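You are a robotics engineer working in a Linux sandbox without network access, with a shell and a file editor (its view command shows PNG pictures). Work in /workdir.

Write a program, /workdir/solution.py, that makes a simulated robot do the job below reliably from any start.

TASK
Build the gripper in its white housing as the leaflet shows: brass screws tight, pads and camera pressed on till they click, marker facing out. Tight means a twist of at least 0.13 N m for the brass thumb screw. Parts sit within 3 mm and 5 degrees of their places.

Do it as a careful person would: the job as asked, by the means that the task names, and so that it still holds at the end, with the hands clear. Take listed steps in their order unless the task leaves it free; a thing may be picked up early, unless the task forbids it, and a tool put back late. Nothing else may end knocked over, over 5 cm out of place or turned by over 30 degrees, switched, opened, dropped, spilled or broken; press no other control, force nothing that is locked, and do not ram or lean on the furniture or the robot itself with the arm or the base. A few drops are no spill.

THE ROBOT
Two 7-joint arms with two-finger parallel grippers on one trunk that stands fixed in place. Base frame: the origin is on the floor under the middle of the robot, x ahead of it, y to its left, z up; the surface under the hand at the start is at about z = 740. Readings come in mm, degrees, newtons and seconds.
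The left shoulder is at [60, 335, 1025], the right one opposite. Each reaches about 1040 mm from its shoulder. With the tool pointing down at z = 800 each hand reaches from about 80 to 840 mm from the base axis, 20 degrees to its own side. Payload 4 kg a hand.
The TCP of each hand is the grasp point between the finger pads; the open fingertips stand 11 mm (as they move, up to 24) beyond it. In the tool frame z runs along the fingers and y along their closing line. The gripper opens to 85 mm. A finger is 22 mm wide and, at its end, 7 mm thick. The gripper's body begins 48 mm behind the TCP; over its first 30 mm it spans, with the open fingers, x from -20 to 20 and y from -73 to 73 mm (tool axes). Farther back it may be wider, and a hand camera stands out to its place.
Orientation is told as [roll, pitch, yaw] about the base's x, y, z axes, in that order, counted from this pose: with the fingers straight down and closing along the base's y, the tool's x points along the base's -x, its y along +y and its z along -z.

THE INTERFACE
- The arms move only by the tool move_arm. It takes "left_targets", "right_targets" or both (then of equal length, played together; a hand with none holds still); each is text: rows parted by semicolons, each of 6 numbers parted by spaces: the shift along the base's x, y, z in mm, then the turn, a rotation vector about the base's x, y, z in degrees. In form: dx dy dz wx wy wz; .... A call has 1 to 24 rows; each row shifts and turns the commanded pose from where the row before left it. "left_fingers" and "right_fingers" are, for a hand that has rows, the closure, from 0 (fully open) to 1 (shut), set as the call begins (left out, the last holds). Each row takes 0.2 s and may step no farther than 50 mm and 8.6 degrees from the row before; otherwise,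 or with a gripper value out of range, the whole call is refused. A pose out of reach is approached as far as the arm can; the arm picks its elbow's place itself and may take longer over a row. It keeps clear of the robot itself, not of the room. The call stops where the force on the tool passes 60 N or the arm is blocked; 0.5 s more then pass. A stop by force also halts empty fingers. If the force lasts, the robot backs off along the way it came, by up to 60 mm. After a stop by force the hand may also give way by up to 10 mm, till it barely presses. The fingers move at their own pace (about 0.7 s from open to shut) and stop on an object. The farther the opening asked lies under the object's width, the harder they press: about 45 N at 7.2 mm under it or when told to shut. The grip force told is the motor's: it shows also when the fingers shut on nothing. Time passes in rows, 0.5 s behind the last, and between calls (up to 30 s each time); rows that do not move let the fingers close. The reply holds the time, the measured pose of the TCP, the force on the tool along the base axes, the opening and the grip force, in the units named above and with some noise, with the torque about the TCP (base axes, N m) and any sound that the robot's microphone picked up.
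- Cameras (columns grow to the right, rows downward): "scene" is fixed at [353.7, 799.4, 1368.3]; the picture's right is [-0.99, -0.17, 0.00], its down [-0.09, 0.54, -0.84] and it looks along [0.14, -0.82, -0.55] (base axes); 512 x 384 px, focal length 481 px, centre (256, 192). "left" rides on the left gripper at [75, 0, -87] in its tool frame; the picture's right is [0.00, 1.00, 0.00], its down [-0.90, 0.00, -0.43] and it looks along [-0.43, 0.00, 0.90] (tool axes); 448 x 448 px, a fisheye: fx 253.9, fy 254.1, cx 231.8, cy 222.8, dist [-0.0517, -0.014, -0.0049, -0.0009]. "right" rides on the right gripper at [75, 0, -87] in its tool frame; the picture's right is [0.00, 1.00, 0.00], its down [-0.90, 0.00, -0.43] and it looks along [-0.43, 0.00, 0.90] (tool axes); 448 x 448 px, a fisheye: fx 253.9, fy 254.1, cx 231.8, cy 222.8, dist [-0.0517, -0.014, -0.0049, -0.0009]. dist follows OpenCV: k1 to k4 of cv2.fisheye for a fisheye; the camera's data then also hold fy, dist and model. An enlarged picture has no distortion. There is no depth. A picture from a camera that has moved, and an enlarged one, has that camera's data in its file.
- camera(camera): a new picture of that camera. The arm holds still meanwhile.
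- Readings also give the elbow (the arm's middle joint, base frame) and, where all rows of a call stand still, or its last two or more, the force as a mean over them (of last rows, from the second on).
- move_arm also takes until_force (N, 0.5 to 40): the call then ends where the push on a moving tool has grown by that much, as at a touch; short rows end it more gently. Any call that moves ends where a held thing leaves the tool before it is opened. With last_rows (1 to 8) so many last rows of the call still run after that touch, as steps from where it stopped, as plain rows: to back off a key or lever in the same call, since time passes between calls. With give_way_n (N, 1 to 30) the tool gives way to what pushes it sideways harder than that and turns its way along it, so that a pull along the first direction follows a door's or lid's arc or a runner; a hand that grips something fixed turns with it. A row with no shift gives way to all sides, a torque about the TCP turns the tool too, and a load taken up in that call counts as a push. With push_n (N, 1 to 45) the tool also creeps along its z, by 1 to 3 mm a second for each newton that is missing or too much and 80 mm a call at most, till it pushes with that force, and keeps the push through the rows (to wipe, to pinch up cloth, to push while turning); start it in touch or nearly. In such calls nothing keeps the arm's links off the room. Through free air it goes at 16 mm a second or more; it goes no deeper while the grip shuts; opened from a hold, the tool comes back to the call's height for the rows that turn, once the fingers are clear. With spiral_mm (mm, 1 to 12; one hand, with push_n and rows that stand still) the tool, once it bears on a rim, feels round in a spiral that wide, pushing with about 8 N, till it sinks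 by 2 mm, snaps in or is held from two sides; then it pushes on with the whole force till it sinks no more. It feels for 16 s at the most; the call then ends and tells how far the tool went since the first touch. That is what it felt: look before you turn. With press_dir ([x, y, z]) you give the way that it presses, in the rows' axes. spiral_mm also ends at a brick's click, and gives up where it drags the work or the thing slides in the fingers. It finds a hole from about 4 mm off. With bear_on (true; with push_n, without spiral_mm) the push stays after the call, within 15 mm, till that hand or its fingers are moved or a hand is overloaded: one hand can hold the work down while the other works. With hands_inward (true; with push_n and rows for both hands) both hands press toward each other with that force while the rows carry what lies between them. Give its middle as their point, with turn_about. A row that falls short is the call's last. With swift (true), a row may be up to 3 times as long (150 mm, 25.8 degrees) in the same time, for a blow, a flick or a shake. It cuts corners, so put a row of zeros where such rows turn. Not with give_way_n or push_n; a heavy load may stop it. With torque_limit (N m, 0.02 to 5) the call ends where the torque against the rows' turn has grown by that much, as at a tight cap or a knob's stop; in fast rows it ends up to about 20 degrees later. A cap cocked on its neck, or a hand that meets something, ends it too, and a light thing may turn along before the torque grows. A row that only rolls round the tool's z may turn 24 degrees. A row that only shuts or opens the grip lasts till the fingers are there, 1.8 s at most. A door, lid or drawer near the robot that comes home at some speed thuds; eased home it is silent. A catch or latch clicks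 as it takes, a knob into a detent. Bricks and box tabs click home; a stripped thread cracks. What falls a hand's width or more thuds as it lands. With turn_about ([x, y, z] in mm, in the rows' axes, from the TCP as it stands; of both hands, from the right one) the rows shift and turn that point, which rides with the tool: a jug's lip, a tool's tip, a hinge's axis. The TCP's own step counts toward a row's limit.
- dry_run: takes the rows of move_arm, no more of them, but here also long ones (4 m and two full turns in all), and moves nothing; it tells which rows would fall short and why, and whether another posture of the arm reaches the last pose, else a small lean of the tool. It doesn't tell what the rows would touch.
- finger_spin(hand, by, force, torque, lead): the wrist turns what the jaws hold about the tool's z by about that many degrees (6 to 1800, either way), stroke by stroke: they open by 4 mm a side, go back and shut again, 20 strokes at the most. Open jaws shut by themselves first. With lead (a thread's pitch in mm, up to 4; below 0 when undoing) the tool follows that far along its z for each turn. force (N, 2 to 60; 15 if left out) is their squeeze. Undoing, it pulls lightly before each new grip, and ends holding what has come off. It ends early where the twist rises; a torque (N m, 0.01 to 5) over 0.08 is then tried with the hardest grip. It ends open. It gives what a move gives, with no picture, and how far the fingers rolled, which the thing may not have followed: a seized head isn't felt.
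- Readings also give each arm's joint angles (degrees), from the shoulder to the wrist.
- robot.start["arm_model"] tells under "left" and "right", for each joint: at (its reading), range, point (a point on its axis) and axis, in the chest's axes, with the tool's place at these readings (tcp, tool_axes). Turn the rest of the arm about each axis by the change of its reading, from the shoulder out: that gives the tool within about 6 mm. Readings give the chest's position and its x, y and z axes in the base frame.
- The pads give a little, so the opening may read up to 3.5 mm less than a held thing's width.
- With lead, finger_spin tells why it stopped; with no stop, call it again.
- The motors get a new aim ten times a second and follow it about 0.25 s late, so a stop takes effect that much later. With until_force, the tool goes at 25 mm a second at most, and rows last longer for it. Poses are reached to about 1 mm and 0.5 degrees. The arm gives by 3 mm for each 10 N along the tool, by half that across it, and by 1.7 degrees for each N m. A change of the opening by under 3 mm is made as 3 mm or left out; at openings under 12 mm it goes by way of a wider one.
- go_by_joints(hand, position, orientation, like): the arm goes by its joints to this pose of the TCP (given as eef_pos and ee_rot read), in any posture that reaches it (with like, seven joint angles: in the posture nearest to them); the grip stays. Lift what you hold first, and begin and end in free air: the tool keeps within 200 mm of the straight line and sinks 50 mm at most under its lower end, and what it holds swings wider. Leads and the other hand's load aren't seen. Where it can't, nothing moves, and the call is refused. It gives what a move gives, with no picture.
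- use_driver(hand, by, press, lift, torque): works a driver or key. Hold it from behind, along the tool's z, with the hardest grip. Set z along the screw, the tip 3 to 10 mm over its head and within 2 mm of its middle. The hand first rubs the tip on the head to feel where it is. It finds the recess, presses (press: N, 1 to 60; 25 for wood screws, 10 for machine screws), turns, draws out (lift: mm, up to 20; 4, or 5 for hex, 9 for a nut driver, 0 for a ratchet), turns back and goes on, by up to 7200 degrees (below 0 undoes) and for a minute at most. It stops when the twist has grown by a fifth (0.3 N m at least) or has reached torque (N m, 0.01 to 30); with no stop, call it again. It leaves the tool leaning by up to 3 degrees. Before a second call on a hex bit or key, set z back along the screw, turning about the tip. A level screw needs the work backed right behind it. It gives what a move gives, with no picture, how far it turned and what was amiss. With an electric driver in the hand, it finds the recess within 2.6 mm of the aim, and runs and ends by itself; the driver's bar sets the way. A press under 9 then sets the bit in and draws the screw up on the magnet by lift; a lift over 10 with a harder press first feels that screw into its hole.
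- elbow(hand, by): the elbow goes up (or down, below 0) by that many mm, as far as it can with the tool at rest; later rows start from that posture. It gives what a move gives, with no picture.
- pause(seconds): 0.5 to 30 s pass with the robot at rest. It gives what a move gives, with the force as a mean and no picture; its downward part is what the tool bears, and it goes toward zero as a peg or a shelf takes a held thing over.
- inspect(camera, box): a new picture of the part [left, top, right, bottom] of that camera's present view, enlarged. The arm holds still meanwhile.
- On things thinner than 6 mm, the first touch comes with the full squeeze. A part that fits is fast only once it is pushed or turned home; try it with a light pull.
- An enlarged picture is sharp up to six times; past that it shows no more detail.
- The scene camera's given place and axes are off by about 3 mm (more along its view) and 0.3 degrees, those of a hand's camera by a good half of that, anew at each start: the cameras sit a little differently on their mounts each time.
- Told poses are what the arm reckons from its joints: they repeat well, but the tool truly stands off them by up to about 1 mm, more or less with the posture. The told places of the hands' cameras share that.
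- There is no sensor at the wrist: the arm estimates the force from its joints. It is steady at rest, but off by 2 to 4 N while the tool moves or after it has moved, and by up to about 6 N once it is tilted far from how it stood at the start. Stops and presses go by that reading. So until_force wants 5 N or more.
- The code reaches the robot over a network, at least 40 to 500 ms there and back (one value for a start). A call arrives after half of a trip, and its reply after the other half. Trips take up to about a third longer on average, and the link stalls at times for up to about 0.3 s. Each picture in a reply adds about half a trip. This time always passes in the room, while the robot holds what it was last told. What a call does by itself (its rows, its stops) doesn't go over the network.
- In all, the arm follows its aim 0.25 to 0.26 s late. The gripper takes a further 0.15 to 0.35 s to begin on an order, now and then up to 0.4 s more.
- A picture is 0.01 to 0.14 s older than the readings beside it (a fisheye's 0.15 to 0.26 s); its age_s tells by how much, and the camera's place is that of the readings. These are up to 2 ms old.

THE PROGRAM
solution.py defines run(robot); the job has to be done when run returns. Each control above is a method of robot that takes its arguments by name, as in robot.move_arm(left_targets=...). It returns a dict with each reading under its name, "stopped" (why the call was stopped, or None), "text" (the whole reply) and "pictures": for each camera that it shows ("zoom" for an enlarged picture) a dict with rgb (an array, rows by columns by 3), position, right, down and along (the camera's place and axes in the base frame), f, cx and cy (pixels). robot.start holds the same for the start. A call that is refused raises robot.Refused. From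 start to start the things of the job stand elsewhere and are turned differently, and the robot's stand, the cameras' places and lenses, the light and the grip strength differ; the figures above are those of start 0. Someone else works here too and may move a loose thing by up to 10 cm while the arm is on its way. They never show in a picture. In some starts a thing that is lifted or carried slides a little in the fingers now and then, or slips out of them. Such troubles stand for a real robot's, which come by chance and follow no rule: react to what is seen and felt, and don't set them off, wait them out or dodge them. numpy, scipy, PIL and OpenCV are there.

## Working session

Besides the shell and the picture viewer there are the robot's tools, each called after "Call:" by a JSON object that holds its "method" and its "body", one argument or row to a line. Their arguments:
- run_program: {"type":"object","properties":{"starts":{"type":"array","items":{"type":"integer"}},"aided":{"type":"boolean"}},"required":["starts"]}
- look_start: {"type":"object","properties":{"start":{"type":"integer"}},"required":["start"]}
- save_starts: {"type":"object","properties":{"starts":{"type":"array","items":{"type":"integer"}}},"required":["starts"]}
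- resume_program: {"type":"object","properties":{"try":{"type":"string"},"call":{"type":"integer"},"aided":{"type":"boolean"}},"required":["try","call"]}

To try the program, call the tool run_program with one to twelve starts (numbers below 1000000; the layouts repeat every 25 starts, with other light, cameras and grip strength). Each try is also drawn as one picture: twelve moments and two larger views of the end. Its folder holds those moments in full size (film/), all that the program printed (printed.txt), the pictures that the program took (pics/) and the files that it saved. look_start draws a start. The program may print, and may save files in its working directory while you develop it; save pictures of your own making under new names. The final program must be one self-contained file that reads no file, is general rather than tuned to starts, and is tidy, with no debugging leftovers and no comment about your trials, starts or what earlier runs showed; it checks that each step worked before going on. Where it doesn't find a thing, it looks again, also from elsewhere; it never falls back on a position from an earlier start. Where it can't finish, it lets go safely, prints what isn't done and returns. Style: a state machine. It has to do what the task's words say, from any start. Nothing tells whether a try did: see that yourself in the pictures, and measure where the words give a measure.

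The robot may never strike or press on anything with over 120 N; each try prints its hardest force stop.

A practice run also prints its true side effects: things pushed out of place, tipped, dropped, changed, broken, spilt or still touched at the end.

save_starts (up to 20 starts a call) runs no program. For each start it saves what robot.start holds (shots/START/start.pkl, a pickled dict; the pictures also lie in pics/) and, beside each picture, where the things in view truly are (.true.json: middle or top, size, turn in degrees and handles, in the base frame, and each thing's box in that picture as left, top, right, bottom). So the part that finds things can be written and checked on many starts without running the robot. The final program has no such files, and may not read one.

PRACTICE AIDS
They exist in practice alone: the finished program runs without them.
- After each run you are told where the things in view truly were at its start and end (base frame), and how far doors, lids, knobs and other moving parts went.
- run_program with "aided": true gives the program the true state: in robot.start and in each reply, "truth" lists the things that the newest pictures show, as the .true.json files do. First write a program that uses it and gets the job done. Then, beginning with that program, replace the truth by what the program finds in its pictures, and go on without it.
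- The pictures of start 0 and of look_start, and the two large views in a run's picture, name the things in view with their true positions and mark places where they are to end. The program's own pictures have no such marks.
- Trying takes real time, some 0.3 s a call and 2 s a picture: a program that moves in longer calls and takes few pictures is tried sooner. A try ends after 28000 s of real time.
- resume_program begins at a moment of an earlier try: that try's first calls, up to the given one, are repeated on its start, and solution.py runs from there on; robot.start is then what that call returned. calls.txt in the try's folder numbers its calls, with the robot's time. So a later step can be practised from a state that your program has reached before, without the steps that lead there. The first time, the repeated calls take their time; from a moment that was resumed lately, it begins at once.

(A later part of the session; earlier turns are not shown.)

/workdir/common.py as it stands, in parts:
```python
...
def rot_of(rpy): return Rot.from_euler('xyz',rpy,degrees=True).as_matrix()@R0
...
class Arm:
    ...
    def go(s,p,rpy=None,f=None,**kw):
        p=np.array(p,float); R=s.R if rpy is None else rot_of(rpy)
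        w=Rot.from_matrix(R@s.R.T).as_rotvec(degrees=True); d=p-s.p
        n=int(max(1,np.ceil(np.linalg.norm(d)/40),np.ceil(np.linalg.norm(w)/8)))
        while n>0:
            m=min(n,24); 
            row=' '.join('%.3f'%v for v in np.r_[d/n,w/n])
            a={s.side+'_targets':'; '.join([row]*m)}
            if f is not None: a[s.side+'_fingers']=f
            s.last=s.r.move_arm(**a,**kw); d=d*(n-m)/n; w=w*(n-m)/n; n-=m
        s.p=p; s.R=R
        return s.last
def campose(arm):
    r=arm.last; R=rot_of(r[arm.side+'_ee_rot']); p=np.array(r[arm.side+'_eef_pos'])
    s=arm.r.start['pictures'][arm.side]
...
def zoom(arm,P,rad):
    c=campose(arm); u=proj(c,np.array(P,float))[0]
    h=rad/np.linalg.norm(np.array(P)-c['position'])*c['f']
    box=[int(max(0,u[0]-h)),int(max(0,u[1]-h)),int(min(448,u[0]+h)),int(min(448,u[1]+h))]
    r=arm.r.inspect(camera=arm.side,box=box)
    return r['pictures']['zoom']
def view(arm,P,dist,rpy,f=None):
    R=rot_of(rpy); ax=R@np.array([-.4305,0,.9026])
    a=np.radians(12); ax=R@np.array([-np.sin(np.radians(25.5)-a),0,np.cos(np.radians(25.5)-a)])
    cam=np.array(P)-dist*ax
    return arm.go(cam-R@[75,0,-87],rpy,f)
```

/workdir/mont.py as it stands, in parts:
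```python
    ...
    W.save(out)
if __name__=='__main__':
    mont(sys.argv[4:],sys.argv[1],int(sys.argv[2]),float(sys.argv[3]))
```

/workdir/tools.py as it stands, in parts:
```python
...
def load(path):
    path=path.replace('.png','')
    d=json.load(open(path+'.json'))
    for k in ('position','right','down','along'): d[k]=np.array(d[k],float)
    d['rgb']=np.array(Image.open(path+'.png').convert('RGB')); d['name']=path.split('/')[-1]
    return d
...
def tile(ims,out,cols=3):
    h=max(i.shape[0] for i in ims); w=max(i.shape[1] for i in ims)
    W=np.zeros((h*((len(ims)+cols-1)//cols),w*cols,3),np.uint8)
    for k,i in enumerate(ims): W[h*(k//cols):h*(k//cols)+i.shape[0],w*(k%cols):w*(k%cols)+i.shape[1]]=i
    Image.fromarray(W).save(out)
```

```bash
cd /workdir; mkdir -p src; cat > src/a_geom.py <<'EOF'
import itertools

import cv2
import numpy as np
from scipy import ndimage
from scipy.optimize import least_squares
from scipy.spatial.transform import Rotation

# ----------------------------------------------------------------------------------------------
# Poses are 4 x 4 matrices; lengths are in mm, angles in degrees.
# ----------------------------------------------------------------------------------------------

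UP = np.array([0.0, 0.0, 1.0])


def pose(position=(0, 0, 0), rotation=None):
    T = np.eye(4)
    T[:3, 3] = position
    if rotation is not None:
        T[:3, :3] = rotation
    return T


def turn(x=0.0, y=0.0, z=0.0):
    """Rotation about the fixed x, y and z axes, in that order."""
    return Rotation.from_euler("xyz", [x, y, z], degrees=True).as_matrix()


def flat(x, y, z, yaw=0.0):
    return pose((x, y, z), turn(z=yaw))


def inv(T):
    return pose(-T[:3, :3].T @ T[:3, 3], T[:3, :3].T)


def apply(T, points):
    return np.asarray(points, float) @ T[:3, :3].T + T[:3, 3]


def nudged(T, step):
    """T shifted by step[:3] and turned about its own origin by the rotation vector step[3:]."""
    return pose(T[:3, 3] + step[:3], Rotation.from_rotvec(step[3:], degrees=True).as_matrix() @ T[:3, :3])


def step_between(A, B):
    """The step that nudges A onto B."""
    return np.r_[B[:3, 3] - A[:3, 3], Rotation.from_matrix(B[:3, :3] @ A[:3, :3].T).as_rotvec(degrees=True)]


def raised(T, dz):
    return pose(T[:3, 3] + dz * UP, T[:3, :3])


def yaw_of(T):
    return np.degrees(np.arctan2(T[1, 0], T[0, 0]))


def tilt_of(T):
    return np.degrees(np.arccos(np.clip(T[2, 2], -1, 1)))


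def wrap(angle, period=360.0):
    return (angle + period / 2) % period - period / 2


def unit(v):
    return v / np.maximum(np.linalg.norm(v, axis=-1, keepdims=True), 1e-9)


def norm(v):
    return float(np.linalg.norm(v))


EOF
cat > fitlib.py <<'EOF'
exec(open('/workdir/src/a_geom.py').read())
class Shape:
    def __init__(self, step=1.0):
        self.step=step; self.P=np.zeros((0,3)); self.D=np.zeros((0,3)); self.boxes=[]; self.rods=[]; self.tag=[]; self.name=''
    def line(self,a,b,n=None):
        a,b=np.array(a,float),np.array(b,float)
        n=n or self.n or max(2,int(norm(b-a)/self.step))
        t=(np.arange(n)+1)/(n+1)
        self.P=np.r_[self.P,a+t[:,None]*(b-a)]; self.D=np.r_[self.D,np.tile(unit(b-a),(n,1))]; self.tag+=[self.name]*n
    n=None
    def rect(self,x0,x1,y0,y1,z,cut=0):
        self.line((x0+cut,y0,z),(x1-cut,y0,z)); self.line((x0+cut,y1,z),(x1-cut,y1,z))
        self.line((x0,y0+cut,z),(x0,y1-cut,z)); self.line((x1,y0+cut,z),(x1,y1-cut,z))
    def ring(self,x,y,z,r,n=16):
        a=np.arange(n)*2*np.pi/n
        self.P=np.r_[self.P,np.c_[x+r*np.cos(a),y+r*np.sin(a),np.full(n,z)]]; self.D=np.r_[self.D,np.c_[-np.sin(a),np.cos(a),0*a]]; self.tag+=[self.name]*n
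    def box(self,x0,x1,y0,y1,z0,z1): self.boxes.append([(x0,y0,z0),(x1,y1,z1)])
    def visible(self,eye):
        if not self.boxes: return np.ones(len(self.P),bool)
        B=np.array(self.boxes,float); d=eye-self.P; d=np.where(abs(d)<1e-9,1e-9,d)
        t0=(B[None,:,0]+.15-self.P[:,None])/d[:,None]; t1=(B[None,:,1]-.15-self.P[:,None])/d[:,None]
        lo=np.minimum(t0,t1).max(2); hi=np.maximum(t0,t1).min(2)
        return ~((hi>np.maximum(lo,0))&(lo<1)).any(1)
class V:
    def __init__(s,p):
        s.rgb=p['rgb']; s.f=p['f']; s.c=np.array([p['cx'],p['cy']])
        s.told=pose(p['position'],Rotation.from_matrix(np.c_[p['right'],p['down'],p['along']]).as_matrix()); s.T=s.told.copy()
        s.img=cv2.GaussianBlur(s.rgb.astype(np.float32),(0,0),1.0)
    def proj(s,P):
        C=apply(inv(s.T),P); return s.c+s.f*C[...,:2]/C[...,2:]
def match(sh,T,v,R):
    vis=sh.visible(apply(inv(T),v.T[:3,3])); P=apply(T,sh.P); u=v.proj(P); t=unit(v.proj(P+sh.D@T[:3,:3].T*.1)-u); n=np.c_[-t[:,1],t[:,0]]
    vis&=(u>R+3).all(1)&(u<448-R-4).all(1)
    s=np.arange(-R-1,R+1.01,.5)
    G=u[:,None,None]+s[None,:,None,None]*n[:,None,None]+np.array([-1.5,0,1.5])[None,None,:,None]*t[:,None,None]
    G=G.reshape(len(u),-1,2).astype(np.float32)
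    I=cv2.remap(v.img,G[...,0],G[...,1],cv2.INTER_LINEAR).reshape(len(u),len(s),3,3).mean(2)
    g=np.linalg.norm(I[:,2:]-I[:,:-2],axis=2); s=s[1:-1]
    pk=(g[:,1:-1]>=g[:,:-2])&(g[:,1:-1]>g[:,2:]); sc=pk*g[:,1:-1]*np.exp(-.5*(s[1:-1]/R)**2)
    k=sc.argmax(1)+1; i=np.arange(len(u)); a,b,c=g[i,k-1],g[i,k],g[i,k+1]
    off=s[k]+.25*(a-c)/np.minimum(a-2*b+c,-1e-6)
    ok=vis&(sc.max(1)>2.0)
    return np.nonzero(ok)[0],(u+off[:,None]*n)[ok],n[ok],vis
def draw(sh,T,v,scale=2,gain=1.0):
    im=cv2.resize(np.clip(v.rgb*gain,0,255).astype(np.uint8),None,fx=scale,fy=scale,interpolation=cv2.INTER_CUBIC)
    vis=sh.visible(apply(inv(T),v.T[:3,3]))
    for u in (v.proj(apply(T,sh.P))[vis]+.5)*scale-.5: cv2.circle(im,(int(round(u[0])),int(round(u[1]))),1,(255,0,255),-1)
    return im
def bundle(build,par,free,views,Ts,reach=(8,4,2.5,2),prior=None):
    par=dict(par); Ts=list(Ts)
    for R in reach:
        sh=build(par); M=[match(sh,T,v,R) for T,v in zip(Ts,views)]
        def res(x):
            p=dict(par); p.update({k:par[k]+x[i] for i,k in enumerate(free)}); s=build(p) if free else sh; out=[]
            for j,(T,v,m) in enumerate(zip(Ts,views,M)):
                T2=nudged(T,x[len(free)+6*j:len(free)+6*j+6]); out.append(((v.proj(apply(T2,s.P[m[0]]))-m[1])*m[2]).sum(1))
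                if prior is not None: out.append(step_between(prior[0][j],T2)/prior[1]*.3)
            return np.concatenate(out)
        r=least_squares(res,np.zeros(len(free)+6*len(views)),loss='soft_l1',f_scale=max(.3,R/8),max_nfev=8)
        for i,k in enumerate(free): par[k]+=r.x[i]
        Ts=[nudged(T,r.x[len(free)+6*j:len(free)+6*j+6]) for j,T in enumerate(Ts)]
    return par,Ts,np.median(abs(r.fun))
EOF
cat > cal1.py <<'EOF'
from fitlib import *
from tools import tile
import pickle
np.set_printoptions(precision=2,suppress=True,linewidth=150)
st,LOG=pickle.load(open('runs/007_start0/cal.pkl','rb'))
def housing(p):
    s=Shape(); s.n=16
    s.rect(-p['W'],p['W'],-p['L'],p['L'],0,5)
    s.rect(-p['cw'],p['cw'],-p['cl'],p['cl'],0)
    for y in (-1,1): s.ring(0,y*p['hy'],0,p['hr'])
    s.box(-29,29,-82,82,-50,-45)
    for k in (-1,1):
        s.box(-29,29,*sorted((k*46,k*82)),-50,0); s.box(*sorted((k*25.3,k*29)),-82,82,-50,0); s.box(-9,9,*sorted((k*16.5,k*21)),-11,-2)
    s.n=8
    if p['more']:
        s.rect(-p['pk'],p['pk'],-p['pk'],p['pk'],p['fz'])
        s.line((p['sx'],-p['sy'],p['sz']),(p['sx'],p['sy'],p['sz']))
        for k in (-1,1): s.line((-41,k*p['sy'],p['sz']),(-31,k*p['sy'],p['sz'])); s.line((31,k*p['ty'],p['tz']),(54,k*p['ty'],p['tz']))
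        s.line((p['tx'],-p['ty'],p['tz']),(p['tx'],p['ty'],p['tz']))
    return s
par=dict(W=29,L=82,cw=25.3,cl=46,hy=72,hr=2.7,pk=14.3,fz=-10.5,sx=-43.3,sy=26.4,sz=-22,tx=56,ty=24.5,tz=-5,more=0)
H=flat(617,-21.3,816)
L=[l for i,l in enumerate(LOG) if i%16<13]
views=[V(l[2]) for l in L]; Ts=[]
for v in views:
    _,T,e=bundle(housing,par,[],[v],[H],reach=(14,8,4,2),prior=([H],np.array([3,3,3,.3,.3,1]))); Ts.append(T[0])
par,Ts,e=bundle(housing,par,['W','L','cw','cl','hr'],views,Ts,reach=(2,2)); print({k:round(v,2) for k,v in par.items()},e)
for l,T in zip(L,Ts): print(l[0],l[1][l[0]+'_ee_rot'],step_between(H,T))
pickle.dump((par,Ts),open('my/cal1.pkl','wb'))
par['more']=1
tile([draw(housing(par),Ts[i],views[i]) for i in (2,11)],'my/m.png',2)
# hand-eye
for h in ('right','left'):
    m=st['arm_model'][h]; tool0=pose(np.array(m['tcp'])+st['chest position'],Rotation.from_matrix(np.array(m['tool_axes']).T).as_matrix())
    M0=inv(tool0)@V(st['pictures'][h]).told
    NOM=pose((75,0,-87),np.c_[[0,1,0],[-np.cos(np.radians(25.5)),0,-np.sin(np.radians(25.5))],[-np.sin(np.radians(25.5)),0,np.cos(np.radians(25.5))]])
    print(h,'told mount vs nominal',step_between(NOM,M0))
    idx=[i for i,l in enumerate(L) if l[0]==h]
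    def res(x):
        M=nudged(M0,x[:6]); HH=nudged(H,x[6:]); return np.concatenate([step_between(HH,views[i].told@inv(M0)@M@inv(views[i].told)@Ts[i])*[1,1,1,2,2,2] for i in idx])
    r=least_squares(res,np.zeros(12)); print(' mount vs nominal',step_between(NOM,nudged(M0,r.x[:6])),'housing',r.x[6:]); print(r.fun.reshape(-1,6)/[1,1,1,2,2,2])
EOF
time python3 cal1.py
```

```text
{'W': np.float64(29.1), 'L': np.float64(82.02), 'cw': np.float64(24.97), 'cl': np.float64(45.98), 'hy': 72, 'hr': np.float64(2.41), 'pk': 14.3, 'fz': -10.5, 'sx': -43.3, 'sy': 26.4, 'sz': -22, 'tx': 56, 'ty': 24.5, 'tz': -5, 'more': 0} 0.0885372843956029
right [-0.1, 0.1, 0.0] [ 0.1  -0.19  0.48  0.01  0.11 -0.03]
right [-0.1, 0.1, 0.0] [-0.71 -0.3   0.77 -0.06 -0.09 -0.07]
right [0.2, -20.2, -0.2] [-0.21 -0.3   1.26  0.03 -0.16 -0.01]
right [25.1, -0.3, 0.1] [-0.28  0.08 -0.14  0.19  0.03 -0.01]
right [-13.2, -0.1, 0.3] [ 0.09 -0.1   1.24 -0.03  0.02 -0.03]
right [11.8, -0.3, -45.2] [-1.78 -1.22  0.12 -0.14 -0.03 -0.09]
right [11.7, -0.2, -89.8] [-3.33 -0.51 -0.13 -0.26 -0.23 -0.1 ]
right [11.7, -0.2, -89.8] [-3.74 -0.38 -0.13 -0.36 -0.22 -0.13]
right [11.5, -0.1, -134.8] [-4.1   0.88 -0.12 -0.34  0.06 -0.06]
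right [11.7, 0.1, -179.9] [-3.44  2.55  0.12 -0.28  0.04 -0.05]
right [11.7, 0.0, -179.9] [-3.38  2.52  0.07 -0.24 -0.14 -0.06]
right [11.6, -13.5, -179.9] [-3.43  2.62  0.52 -0.18 -0.14 -0.02]
right [11.9, 11.4, 90.1] [-0.29  2.4  -0.23  0.26  0.07 -0.11]
left [0.0, 0.0, 0.0] [-3.59  0.98  6.65 -0.07  0.12  0.04]
left [0.0, 0.0, 0.0] [-3.87  0.71  6.45 -0.1  -0.19  0.07]
left [0.0, -20.0, -0.1] [-4.7   0.91  5.37 -0.02  0.04  0.08]
left [16.5, -6.8, -1.0] [-3.91 -0.11  5.78 -0.   -0.01  0.08]
left [-33.4, -5.4, 4.7] [-3.62  3.32  5.59 -0.32 -0.18 -0.09]
left [-8.5, -6.8, 46.8] [-2.71 -0.49  6.22 -0.05 -0.08  0.06]
left [-8.6, -6.6, 91.8] [-0.65 -0.67  6.26 -0.18 -0.18  0.03]
left [-8.6, -6.6, 91.8] [-0.69 -0.75  6.37 -0.08 -0.22 -0.02]
left [-8.4, -6.6, 136.8] [ 1.31  0.35  6.44  0.09 -0.31 -0.04]
left [-8.7, -6.5, -178.2] [ 1.74  2.44  6.56  0.02 -0.29 -0.  ]
left [-8.7, -6.5, -178.2] [ 1.72  2.5   6.54  0.09 -0.34  0.03]
left [-8.7, -14.9, -178.3] [ 1.93  2.61  5.8   0.01 -0.6  -0.01]
left [-7.9, 10.2, -88.0] [-1.8   3.27  6.88 -0.04 -0.15 -0.03]
right told mount vs nominal [-0.47  0.57  1.11 -0.01 -0.01 -0.02]
 mount vs nominal [ 0.91  2.52  0.95  0.13  0.07 -0.01] housing [-1.86  1.16  0.61 -0.11 -0.01 -0.05]
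[[ 0.32  0.14 -0.03 -0.02  0.2   0.02]
 [-0.43  0.14  0.29 -0.08 -0.   -0.02]
 [ 0.08  0.03  0.19  0.02 -0.06 -0.01]
 [-0.07  0.22 -0.03  0.16  0.12  0.08]
 [ 0.31  0.22  0.39 -0.06  0.11  0.  ]
 [-0.06 -0.21 -0.05 -0.07  0.13 -0.02]
 [-0.05 -0.02 -0.26 -0.07 -0.07 -0.04]
 [-0.37  0.06 -0.24 -0.17 -0.07 -0.07]
 [-0.07 -0.12 -0.22 -0.07  0.12  0.01]
 [ 0.06 -0.03  0.01 -0.03 -0.02  0.02]
 [ 0.07 -0.16 -0.01  0.01 -0.2   0.01]
 [ 0.12 -0.01  0.02  0.07 -0.21  0.02]
 [ 0.09 -0.25 -0.07  0.3  -0.05 -0.01]]
left told mount vs nominal [-0.13  1.1  -0.02 -0.02 -0.02 -0.03]
 mount vs nominal [-2.02  1.95  4.32 -0.07 -0.17 -0.16] housing [-1.11  2.02  2.24 -0.02 -0.2   0.15]
[[-0.09  0.08  0.18  0.01  0.18  0.01]
 [-0.5  -0.27 -0.06 -0.03 -0.13  0.03]
 [ 0.09 -0.01 -0.03  0.01  0.09  0.05]
 [ 0.04  0.08  0.11  0.06  0.02  0.01]
 [ 0.38  0.14 -0.55 -0.26 -0.03 -0.06]
 [ 0.07 -0.1  -0.09  0.08  0.06  0.06]
 [-0.02  0.16 -0.09 -0.04  0.06  0.03]
 [-0.02 -0.   -0.    0.06  0.02 -0.03]
 [ 0.09 -0.03  0.09  0.17  0.01 -0.04]
 [ 0.09 -0.07  0.23 -0.    0.04 -0.01]
 [ 0.16  0.04  0.2   0.07 -0.01  0.02]
 [-0.23  0.11 -0.09  0.02 -0.27 -0.01]
 [-0.06 -0.12  0.11 -0.15 -0.03 -0.06]]
real	0m7.485s
user	0m9.248s
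sys	0m0.407s
```

View /workdir/my/m.png

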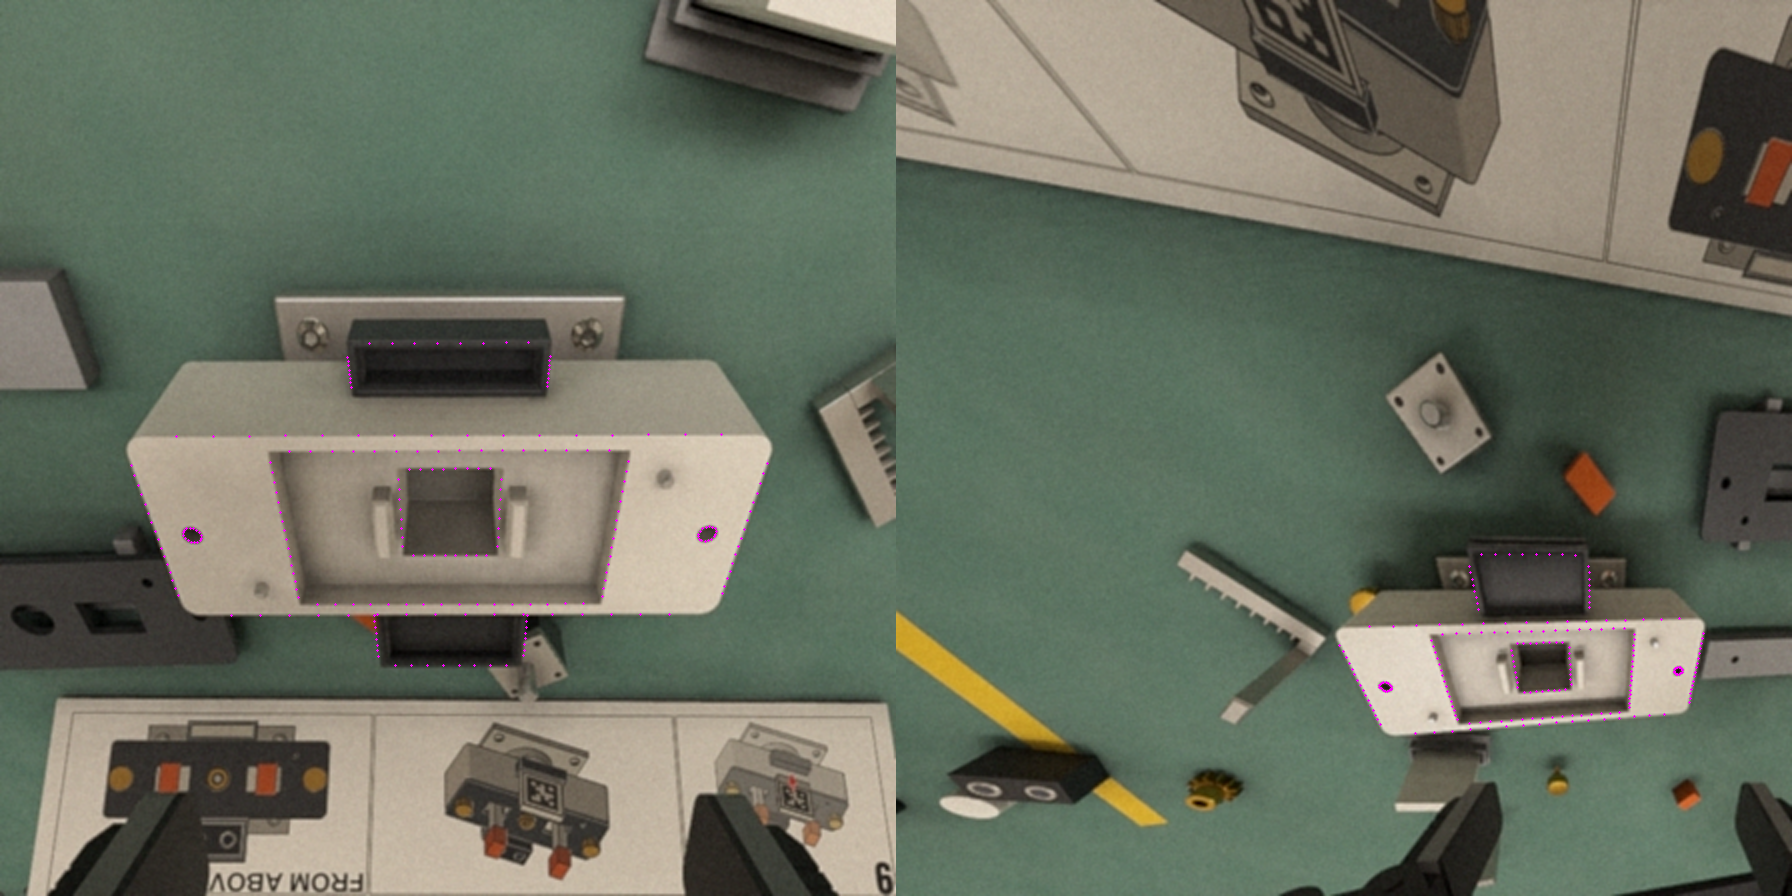

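```bash
cd /workdir; cat > cal2.py <<'EOF'
from fitlib import *
from tools import tile
import pickle
np.set_printoptions(precision=2,suppress=True,linewidth=150)
st,LOG=pickle.load(open('runs/007_start0/cal.pkl','rb'))
NOM=pose((75,0,-87),np.c_[[0,1,0],[-np.cos(np.radians(25.5)),0,-np.sin(np.radians(25.5))],[-np.sin(np.radians(25.5)),0,np.cos(np.radians(25.5))]])
MO={'right':nudged(NOM,np.array([.91,2.52,.95,.13,.07,-.01])),'left':nudged(NOM,np.array([-2.02,1.95,4.32,-.07,-.17,-.16]))}
def fingers(p):
    s=Shape(); s.n=10; w=p['w']/2; tip=p['tip']; t=p['t']; X=p['X']
    for k in (-1,1):
        s.line((X,k*w,tip),(X,k*(w+t),tip)); s.line((X,k*w,tip),(-X,k*w,tip)); s.line((-X,k*w,tip),(-X,k*w,tip-30))
        s.line((X,k*(w+t),tip),(X,k*(w+t),tip-p['len']));s.line((X,k*(w+t),tip-p['len']),(X,k*(w+2),tip-p['len']))
        s.box(-X,X,*sorted((k*w,k*(w+t))),tip-37.5,tip)
    return s
ims=[]
for i,l in enumerate(LOG):
    if i%16<13: continue
    v=V(l[2]); v.T=MO[l[0]]; w=l[1][l[0]+'_opening']
    par=dict(w=w,tip=np.interp(w,[0,16.7,34,60,85],[23.6,24,22.8,18.8,10.6]),t=7,X=11,len=37.5)
    par,T,e=bundle(fingers,par,['w','t','len'],[v],[np.eye(4)],reach=(8,4,2,2),prior=([np.eye(4)],np.array([3,3,3,.01,.01,.01])))
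    print(l[0],w,{k:round(float(x),2) for k,x in par.items()},step_between(np.eye(4),T[0]),e)
    ims.append(draw(fingers(par),T[0],v,scale=1.4,gain=1.6))
tile(ims,'my/m.png',3)
EOF
python3 cal2.py
```

```text
right 85.1 {'w': 95.6, 'tip': 10.6, 't': 9.32, 'X': 11.0, 'len': 39.61} [-11.07   0.41  13.51  -0.01  -0.     0.01] 0.16350721186099132
right 51.1 {'w': 56.8, 'tip': 20.17, 't': 8.44, 'X': 11.0, 'len': 40.05} [-9.88  0.45 13.43 -0.   -0.   -0.  ] 0.09226269820622904
right 21.3 {'w': 23.13, 'tip': 23.68, 't': 7.66, 'X': 11.0, 'len': 37.85} [-8.    0.49 10.6  -0.   -0.    0.  ] 0.09703769370496815
left 85.1 {'w': 95.75, 'tip': 10.6, 't': 9.44, 'X': 11.0, 'len': 39.34} [-10.46   1.41  12.07   0.01  -0.    -0.01] 0.15026580969781134
left 51.1 {'w': 57.05, 'tip': 20.17, 't': 8.53, 'X': 11.0, 'len': 39.06} [-9.49  1.38 12.31  0.02 -0.   -0.02] 0.13915485754995807
left 21.3 {'w': 23.33, 'tip': 23.68, 't': 7.72, 'X': 11.0, 'len': 38.23} [-7.73  1.37  9.89  0.   -0.   -0.  ] 0.10286126178961427
```

View /workdir/my/m.png

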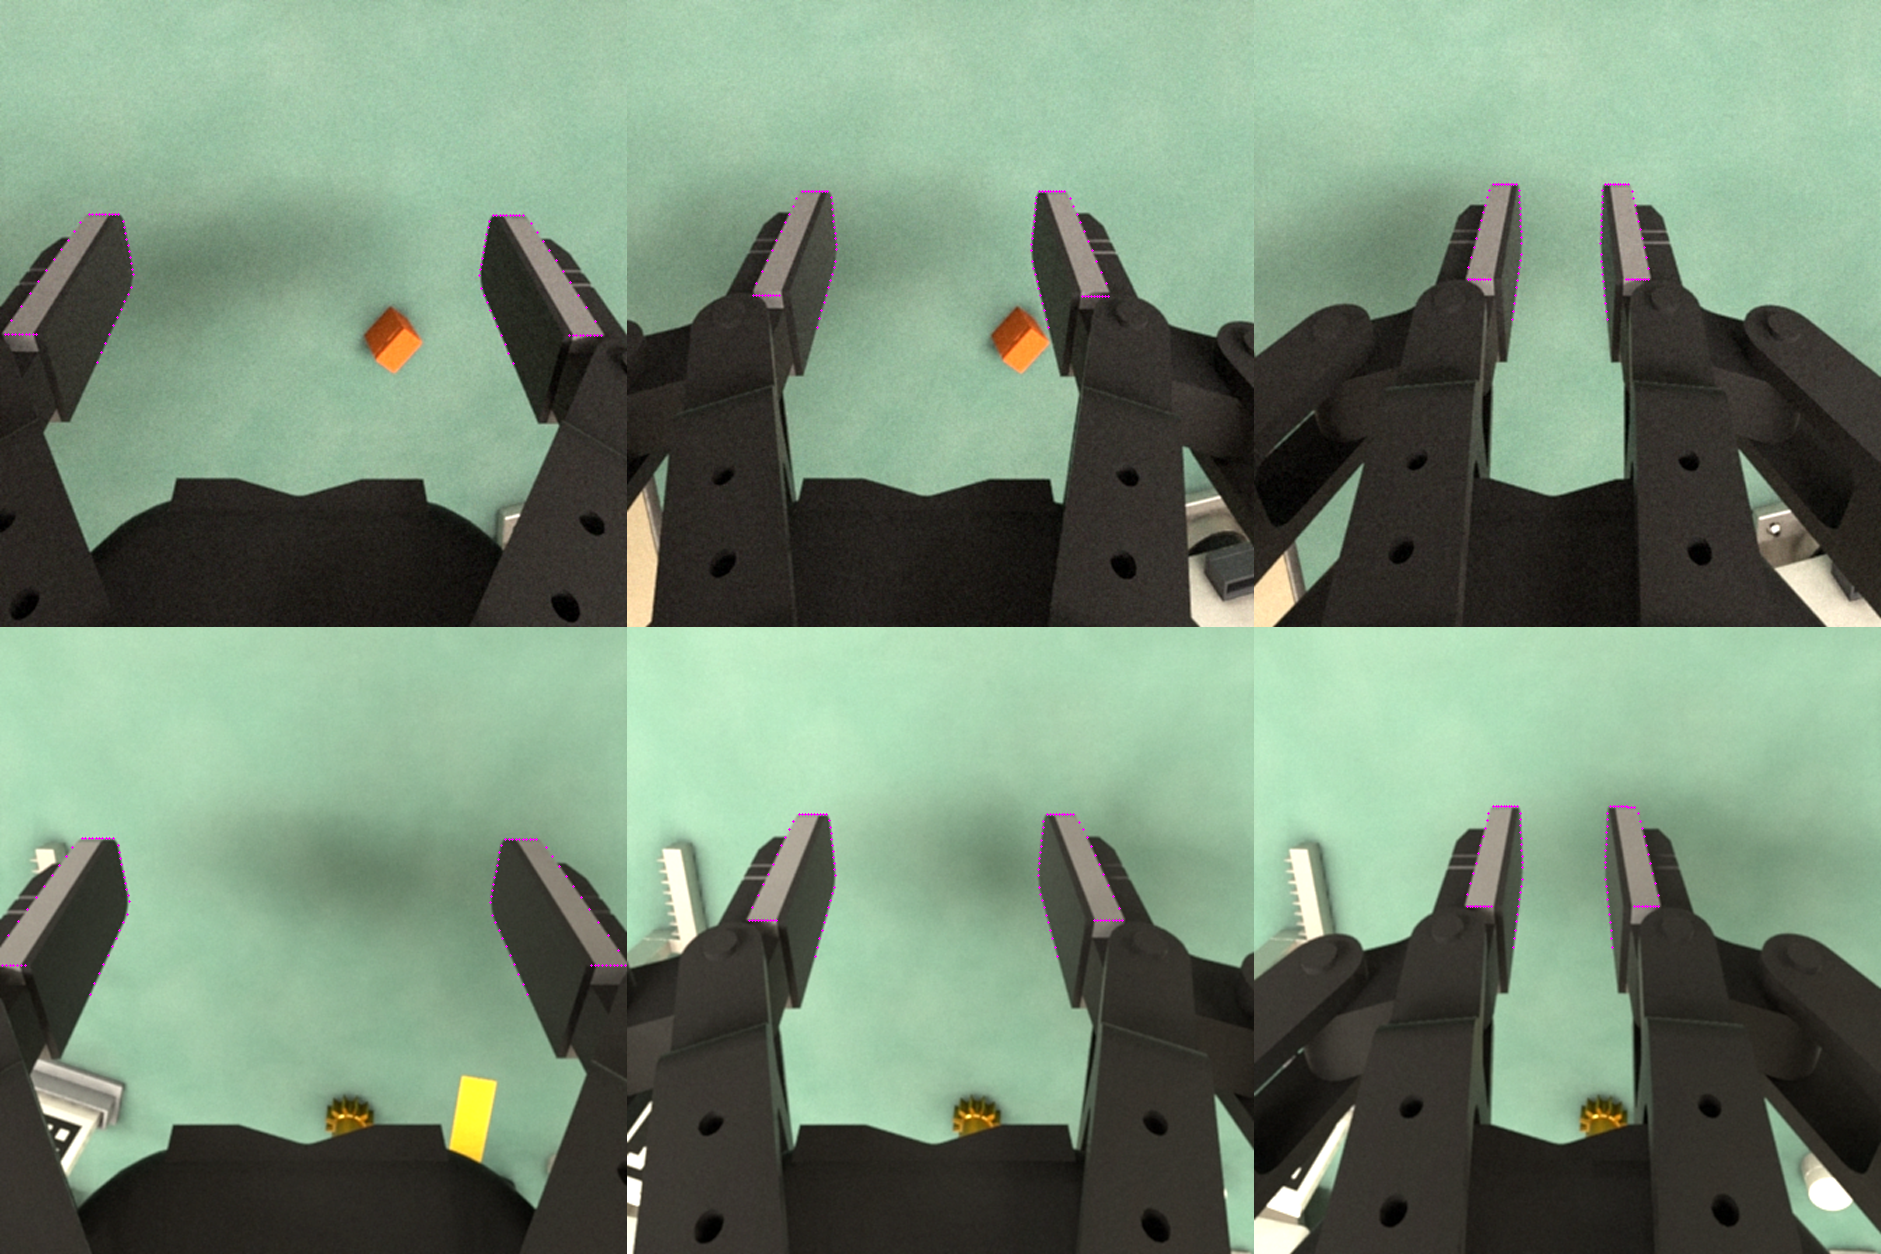

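```bash
cd /workdir; cat > cal3.py <<'EOF'
from fitlib import *
import pickle
np.set_printoptions(precision=2,suppress=True,linewidth=150)
st,LOG=pickle.load(open('runs/007_start0/cal.pkl','rb'))
NOM=pose((75,0,-87),np.c_[[0,1,0],[-np.cos(np.radians(25.5)),0,-np.sin(np.radians(25.5))],[-np.sin(np.radians(25.5)),0,np.cos(np.radians(25.5))]])
for l in LOG[::2]:
    h=l[0]; v=V(l[2]); tool=pose(l[1][h+'_eef_pos'],turn(*l[1][h+'_ee_rot'])@np.diag([-1,1,-1.]))
    print(h,l[1][h+'_ee_rot'],step_between(NOM,inv(tool)@v.told), v.told[:3,3]-tool[:3,3]-tool[:3,:3]@NOM[:3,3])
print(LOG[0][2]['position'],LOG[0][2]['along'])
EOF
python3 cal3.py
```

```text
right [-0.1, 0.1, 0.0] [-0.55  0.15  0.93 -0.02 -0.04 -0.07] [ 0.55  0.15 -0.93]
right [0.2, -20.2, -0.2] [-0.3   0.15  1.02 -0.01  0.01 -0.04] [ 0.63  0.15 -0.85]
right [-13.2, -0.1, 0.3] [-0.75  0.37  0.6  -0.02  0.01 -0.  ] [ 0.75  0.23 -0.67]
right [11.7, -0.2, -89.8] [ 0.17  0.48  1.15 -0.02  0.01  0.  ] [ 0.71  0.17 -1.03]
right [11.5, -0.1, -134.8] [ 0.64  0.27  0.79 -0.03  0.06  0.  ] [ 0.76  0.15 -0.72]
right [11.7, 0.0, -179.9] [ 0.73 -0.52  0.91 -0.04  0.1  -0.04] [ 0.73  0.33 -0.99]
right [11.9, 11.4, 90.1] [-0.33 -0.82  0.67  0.06 -0.    0.01] [ 0.66  0.16 -0.88]
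right [11.7, 11.4, 0.1] [-0.86  0.04  0.49 -0.03  0.05 -0.03] [ 0.75  0.14 -0.64]
left [0.0, 0.0, 0.0] [-0.3   1.   -0.3  -0.   -0.03 -0.06] [0.3 1.  0.3]
left [0.0, -20.0, -0.1] [-0.5   0.73  0.18 -0.03  0.02 -0.06] [ 0.53  0.73 -0.  ]
left [-33.4, -5.4, 4.7] [-0.75  1.14 -0.61  0.01 -0.04  0.02] [ 0.65  1.35 -0.05]
left [-8.6, -6.6, 91.8] [-0.98 -0.32 -0.21 -0.01  0.03 -0.03] [0.25 0.96 0.37]
left [-8.4, -6.6, 136.8] [-0.09 -1.08  0.04 -0.01 -0.    0.01] [0.68 0.84 0.12]
left [-8.7, -6.5, -178.2] [ 0.7  -0.78  0.1  -0.04  0.02 -0.01] [ 0.67  0.81 -0.06]
left [-7.9, 10.2, -88.0] [ 0.97  0.42 -0.09 -0.05 -0.02  0.01] [0.39 0.96 0.21]
left [-8.0, 10.2, 1.9] [-0.37  1.12 -0.15 -0.   -0.04 -0.06] [ 0.33  1.14 -0.07]
[ 570.7  -20.7 1009.6] [ 0.43 -0.   -0.9 ]
```

```bash
cd /workdir; cat > cal4.py <<'EOF'
from fitlib import *
import pickle
np.set_printoptions(precision=2,suppress=True,linewidth=150)
st,LOG=pickle.load(open('runs/007_start0/cal.pkl','rb'))
par,Ts=pickle.load(open('my/cal1.pkl','rb'))
NOM=pose((75,0,-87),np.c_[[0,1,0],[-np.cos(np.radians(25.5)),0,-np.sin(np.radians(25.5))],[-np.sin(np.radians(25.5)),0,np.cos(np.radians(25.5))]])
L=[l for i,l in enumerate(LOG) if i%16<13]; views=[V(l[2]) for l in L]; H=flat(617,-21.3,816)
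def fingers(p):
    s=Shape(); s.n=10; w=p['w']/2; tip=p['tip']; t=p['t']; X=p['X']
    for k in (-1,1):
        s.line((X,k*w,tip),(X,k*(w+t),tip)); s.line((X,k*w,tip),(-X,k*w,tip)); s.line((-X,k*w,tip),(-X,k*w,tip-30))
        s.box(-X,X,*sorted((k*w,k*(w+t))),tip-37.5,tip)
    return s
for h in ('right','left'):
  idx=[i for i,l in enumerate(L) if l[0]==h]
  for al in (0,1,2,-1):
    tools=[]
    for i in idx:
        t=views[i].told@inv(NOM); t[:3,3]+=al*(np.array(L[i][1][h+'_eef_pos'])-t[:3,3]); tools.append(t)
    def res(x):
        M=nudged(NOM,x[:6]); HH=nudged(H,x[6:]); return np.concatenate([step_between(HH,t@M@inv(views[i].told)@Ts[i])*[1,1,1,2,2,2] for i,t in zip(idx,tools)])
    r=least_squares(res,np.zeros(12)); print(h,al,'mount',r.x[:6],'housing',r.x[6:],'rms',(r.fun.reshape(-1,6)/[1,1,1,2,2,2]).std(0))
    if al==1: M=nudged(NOM,r.x[:6])
  for i,l in enumerate(LOG):
    if i%16<13 or l[0]!=h: continue
    v=V(l[2]); v.T=M; w=l[1][h+'_opening']
    par=dict(w=w,tip=np.interp(w,[0,16.7,34,60,85],[23.6,24,22.8,18.8,10.6]),t=7,X=11,len=37.5)
    par,T,e=bundle(fingers,par,[],[v],[np.eye(4)],reach=(8,4,2,2),prior=([np.eye(4)],np.array([3,3,3,.01,.01,.01])))
    print('   fingers',w,step_between(np.eye(4),T[0]),round(e,2))
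EOF
python3 cal4.py
```

```text
right 0 mount [ 1.38  1.95 -0.16  0.14  0.08  0.  ] housing [-1.86  1.16  0.61 -0.11 -0.01 -0.05] rms [0.21 0.15 0.19 0.12 0.12 0.03]
right 1 mount [ 1.42  1.97 -0.23  0.13  0.07  0.05] housing [-2.54  0.95  1.64 -0.11 -0.02 -0.1 ] rms [0.21 0.13 0.22 0.12 0.12 0.03]
right 2 mount [ 1.46  1.99 -0.3   0.13  0.07  0.09] housing [-3.22  0.73  2.67 -0.11 -0.02 -0.14] rms [0.25 0.15 0.34 0.11 0.13 0.03]
right -1 mount [ 1.34  1.93 -0.09  0.14  0.08 -0.04] housing [-1.18  1.37 -0.43 -0.12 -0.01 -0.01] rms [0.24 0.19 0.28 0.12 0.12 0.03]
   fingers 85.1 [-1.68  0.43 -0.49  0.   -0.    0.  ] 0.35
   fingers 51.1 [-0.99  0.01 -1.02 -0.   -0.    0.  ] 0.67
   fingers 21.3 [-0.92  0.03 -1.39 -0.   -0.    0.  ] 0.36
left 0 mount [-1.9   0.84  4.34 -0.05 -0.15 -0.12] housing [-1.11  2.02  2.24 -0.02 -0.2   0.15] rms [0.2  0.12 0.19 0.1  0.1  0.04]
left 1 mount [-1.81  0.92  4.05 -0.05 -0.15 -0.09] housing [-1.65  1.09  2.38 -0.02 -0.2   0.13] rms [0.16 0.11 0.22 0.1  0.1  0.04]
left 2 mount [-1.72  1.01  3.77 -0.05 -0.15 -0.07] housing [-2.18  0.16  2.52 -0.02 -0.2   0.1 ] rms [0.24 0.19 0.29 0.11 0.1  0.04]
left -1 mount [-1.98  0.76  4.63 -0.05 -0.15 -0.15] housing [-0.57  2.95  2.11 -0.02 -0.2   0.18] rms [0.32 0.2  0.23 0.1  0.11 0.04]
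   fingers 85.1 [-2.2   0.25  0.12  0.   -0.   -0.  ] 0.17
   fingers 51.1 [-0.93  0.26 -1.19  0.   -0.   -0.  ] 0.86
   fingers 21.3 [-0.65  0.28 -1.71  0.   -0.   -0.  ] 0.43
```

```bash
cd /workdir; python3 - <<'EOF'
s=open('common.py').read()
s=s.replace("        s.p=p; s.R=R\n","""        s.p=p; s.R=R
        m=np.array(s.last[s.side+'_eef_pos'])
        if np.linalg.norm(m-p)>3 or s.last['stopped']: s.p=m; s.R=rot_of(s.last[s.side+'_ee_rot']); print('short',p,rpy,m,s.last['stopped'])
""")
s+='''
LOG=[]
def shot(arm,P,rad,tag=''):
    arm.last=arm.r.pause(seconds=0.5)
    z=zoom(arm,P,rad); LOG.append((arm.side,{k:v for k,v in arm.last.items() if k not in('pictures','text')},z,tag))
'''
open('common.py','w').write(s)
EOF
cat common.py > solution.py; cat >> solution.py <<'EOF'
def run(robot):
    L=Arm(robot,'left'); R=Arm(robot,'right')
    L.go([420,250,1000]); L.go([380,170,990],[-85,0,0])
    for yaw,f in ((-90,0.0),(-90,0.3),(-90,0.75),(-180,0.75)):
        R.go([470,-150,900],[0,0,yaw],f=f); robot.pause(seconds=1)
        shot(L,[470,-150,935],85,'grip')
    shot(L,[470,-150,1010],135,'grip')
    L.go([400,300,1050],[0,0,0]); L.go([400,450,1050],[0,0,45])
    R.go([470,-150,950],[0,0,-90],f=0)
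    for tag,P,rad in (('jaw',[375,55,773],50),('screw',[472,-20,753],20),('pad',[424,-153,751],22),('marker',[510,63,774],48),('pinion',[494,233,750],22)):
        for rpy in ([0,-25,-90],[0,10,-90],[0,-30,-10],[0,-20,-180]):
            view(R,P,200,rpy); shot(R,P,rad,tag)
    for tag,P,rad in (('cover',[699,-199,754],92),('housing',[614.5,-20,800],65)):
        for rpy in ([0,0,-180],[0,0,-90],[0,-25,-10],[0,-25,-100]):
            view(R,P,200,rpy); shot(R,P,rad,tag)
    R.go([450,-350,1050],[0,0,-90])
    for tag,P,rad in (('camera',[526,306,753],32),('motor',[714,12,764],35)):
        for rpy in ([0,0,0],[0,0,90],[0,-15,90],[0,15,150]):
            view(L,P,200,rpy); shot(L,P,rad,tag)
    for rpy in ([0,0,180],[0,15,180]):
        view(L,[657,-20,810],170,rpy); shot(L,[657,-20,810],35,'tray')
    for rpy in ([0,0,90],[0,0,0],[0,-20,0]):
        view(L,[580,-20,795],190,rpy); shot(L,[580,-20,795],35,'slot')
    pickle.dump((robot.start,LOG),open('cal.pkl','wb'))
EOF
```

```text
(no output)
```

Call:
{"method": "run_program", "body": {
  "starts": [0]
}}

```text
start 0: the program ran to its end; ended at 199 s after 147 calls; force stops 0; side effects: none; picture: runs/008_start0/film.png
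truly, at the start (base frame, mm): gripper motor middle [714.0, 12.0, 764.0], turned -60.0 degrees; brass pinion middle [494.0, 233.0, 750.0], turned -41.0 degrees; toothed jaw middle [624.0, 140.0, 773.0], turned -140.0 degrees; toothed jaw middle [375.0, 55.0, 773.0], turned 6.0 degrees; gripper cover middle [699.0, -199.0, 754.0], turned -88.0 degrees; marker plate middle [510.0, 63.0, 774.0], turned -101.0 degrees; finger pad middle [424.0, -153.0, 751.0], turned 45.0 degrees; finger pad middle [693.0, -52.0, 751.0], turned -46.0 degrees; brass thumb screw middle [472.0, -20.0, 753.0], turned 54.0 degrees; brass thumb screw middle [633.0, 70.0, 753.0], turned -56.0 degrees; wrist camera middle [526.0, 306.0, 753.0], turned -108.0 degrees; cover screw holder middle [585.0, -200.0, 747.0], turned -90.0 degrees; marker plate holder middle [510.0, 63.0, 747.0], turned -101.0 degrees; cover rest middle [699.0, -199.0, 746.0], turned -88.0 degrees; white home button middle [505.0, 355.0, 747.0], turned -90.0 degrees; marker tile middle [575.0, 385.0, 747.0], turned -78.0 degrees
truly, at the end (base frame, mm): gripper motor middle [714.0, 12.0, 764.0], turned -60.0 degrees; brass pinion middle [494.0, 233.0, 750.0], turned -41.0 degrees; toothed jaw middle [624.0, 140.0, 773.0], turned -140.0 degrees; toothed jaw middle [375.0, 55.0, 773.0], turned 6.0 degrees; gripper cover middle [699.0, -199.0, 754.0], turned -88.0 degrees; marker plate middle [510.0, 63.0, 774.0], turned -101.0 degrees; finger pad middle [424.0, -153.0, 751.0], turned 45.0 degrees; finger pad middle [693.0, -52.0, 751.0], turned -46.0 degrees; brass thumb screw middle [472.0, -20.0, 753.0], turned 54.0 degrees; brass thumb screw middle [633.0, 70.0, 753.0], turned -56.0 degrees; wrist camera middle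 [526.0, 306.0, 753.0], turned -108.0 degrees; marker plate holder middle [510.0, 63.0, 747.0], turned -101.0 degrees; cover screw holder middle [585.0, -200.0, 747.0], turned -90.0 degrees; cover rest middle [699.0, -199.0, 746.0], turned -88.0 degrees; gripper leaflet middle [859.0, -10.0, 873.0], turned -91.0 degrees; black ring light middle [469.0, -487.0, 747.0], turned -90.0 degrees
short [482.15469803 -20.         863.67541715] [0, -20, -180] [484.4 -19.  865.9] None
short [494.         252.76205453 859.36922353] [0, -25, -90] [516.8  91.3 881.8] None
short [504.15469803 233.         860.67541715] [0, -20, -180] [473.1 236.8 858.5] None
short [ 6.17931645e+02 -5.38175485e-01  9.09369224e+02] [0, -25, -100] [614.2  -4.2 908.3] None
short [742.31092723  12.         871.47398408] [0, 0, 0] [719.9  38.4 870.9] None
short [714.          11.52994184 875.13930403] [0, -15, 90] [713.3  38.1 871.8] None
```

```bash
cd /workdir; cat > geo1.py <<'EOF'
from fitlib import *
from tools import tile
import pickle
st,LOG=pickle.load(open('runs/008_start0/cal.pkl','rb'))
NOM=pose((75,0,-87),np.c_[[0,1,0],[-np.cos(np.radians(25.5)),0,-np.sin(np.radians(25.5))],[-np.sin(np.radians(25.5)),0,np.cos(np.radians(25.5))]])
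MO={'right':nudged(NOM,np.array([1.42,1.97,-.23,.13,.07,.05])),'left':nudged(NOM,np.array([-1.81,.92,4.05,-.05,-.15,-.09]))}
def mk(l):
    v=V(l[2]); t=v.told@inv(NOM); t[:3,3]=l[1][l[0]+'_eef_pos']; v.T=t@MO[l[0]]; return v
def plane(v,T,a,b,res,grid=10,gain=1.):
    A,B=np.meshgrid(np.arange(a[0],a[1],res),np.arange(b[1],b[0],-res))
    uv=v.proj(apply(T,np.stack([A,B,0*A],-1))).astype(np.float32)
    im=np.clip(255*(cv2.remap(v.rgb,uv[...,0],uv[...,1],cv2.INTER_CUBIC)/255.)**(1/gain),0,255).astype(np.uint8); o=im.copy()
    G=[(g,int(round((g-a[0])/res)),int(round((b[1]-g)/res))) for g in np.arange(-300,300,grid)]
    for g,x,y in G: cv2.line(o,(x,0),(x,2000),(0,255,255),1); cv2.line(o,(0,y),(2000,y),(0,255,255),1)
    im=cv2.addWeighted(im,.75,o,.25,0)
    for g,x,y in G[::2 if grid/res<35 else 1]: cv2.putText(im,'%g'%g,(x+1,10),0,.35,(255,0,0)); cv2.putText(im,'%g'%g,(0,y-1),0,.35,(255,0,0))
    return im
if __name__=='__main__':
    ims=[]
    for i,l in enumerate(LOG[:5]):
        T=pose(l[1]['right_eef_pos'],np.array([[1,0,0],[0,0,-1],[0,1,0.]])); print(l[1]['right_opening'])
        ims.append(plane(mk(l),T,(-90,90),(-30,130),0.3,gain=1.8) if i<4 else plane(mk(l),T,(-130,130),(-30,230),0.49,gain=1.8))
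    tile(ims,'my/m.png',3)
EOF
python3 geo1.py
```

```text
85.1
59.3
21.3
21.3
21.3
```

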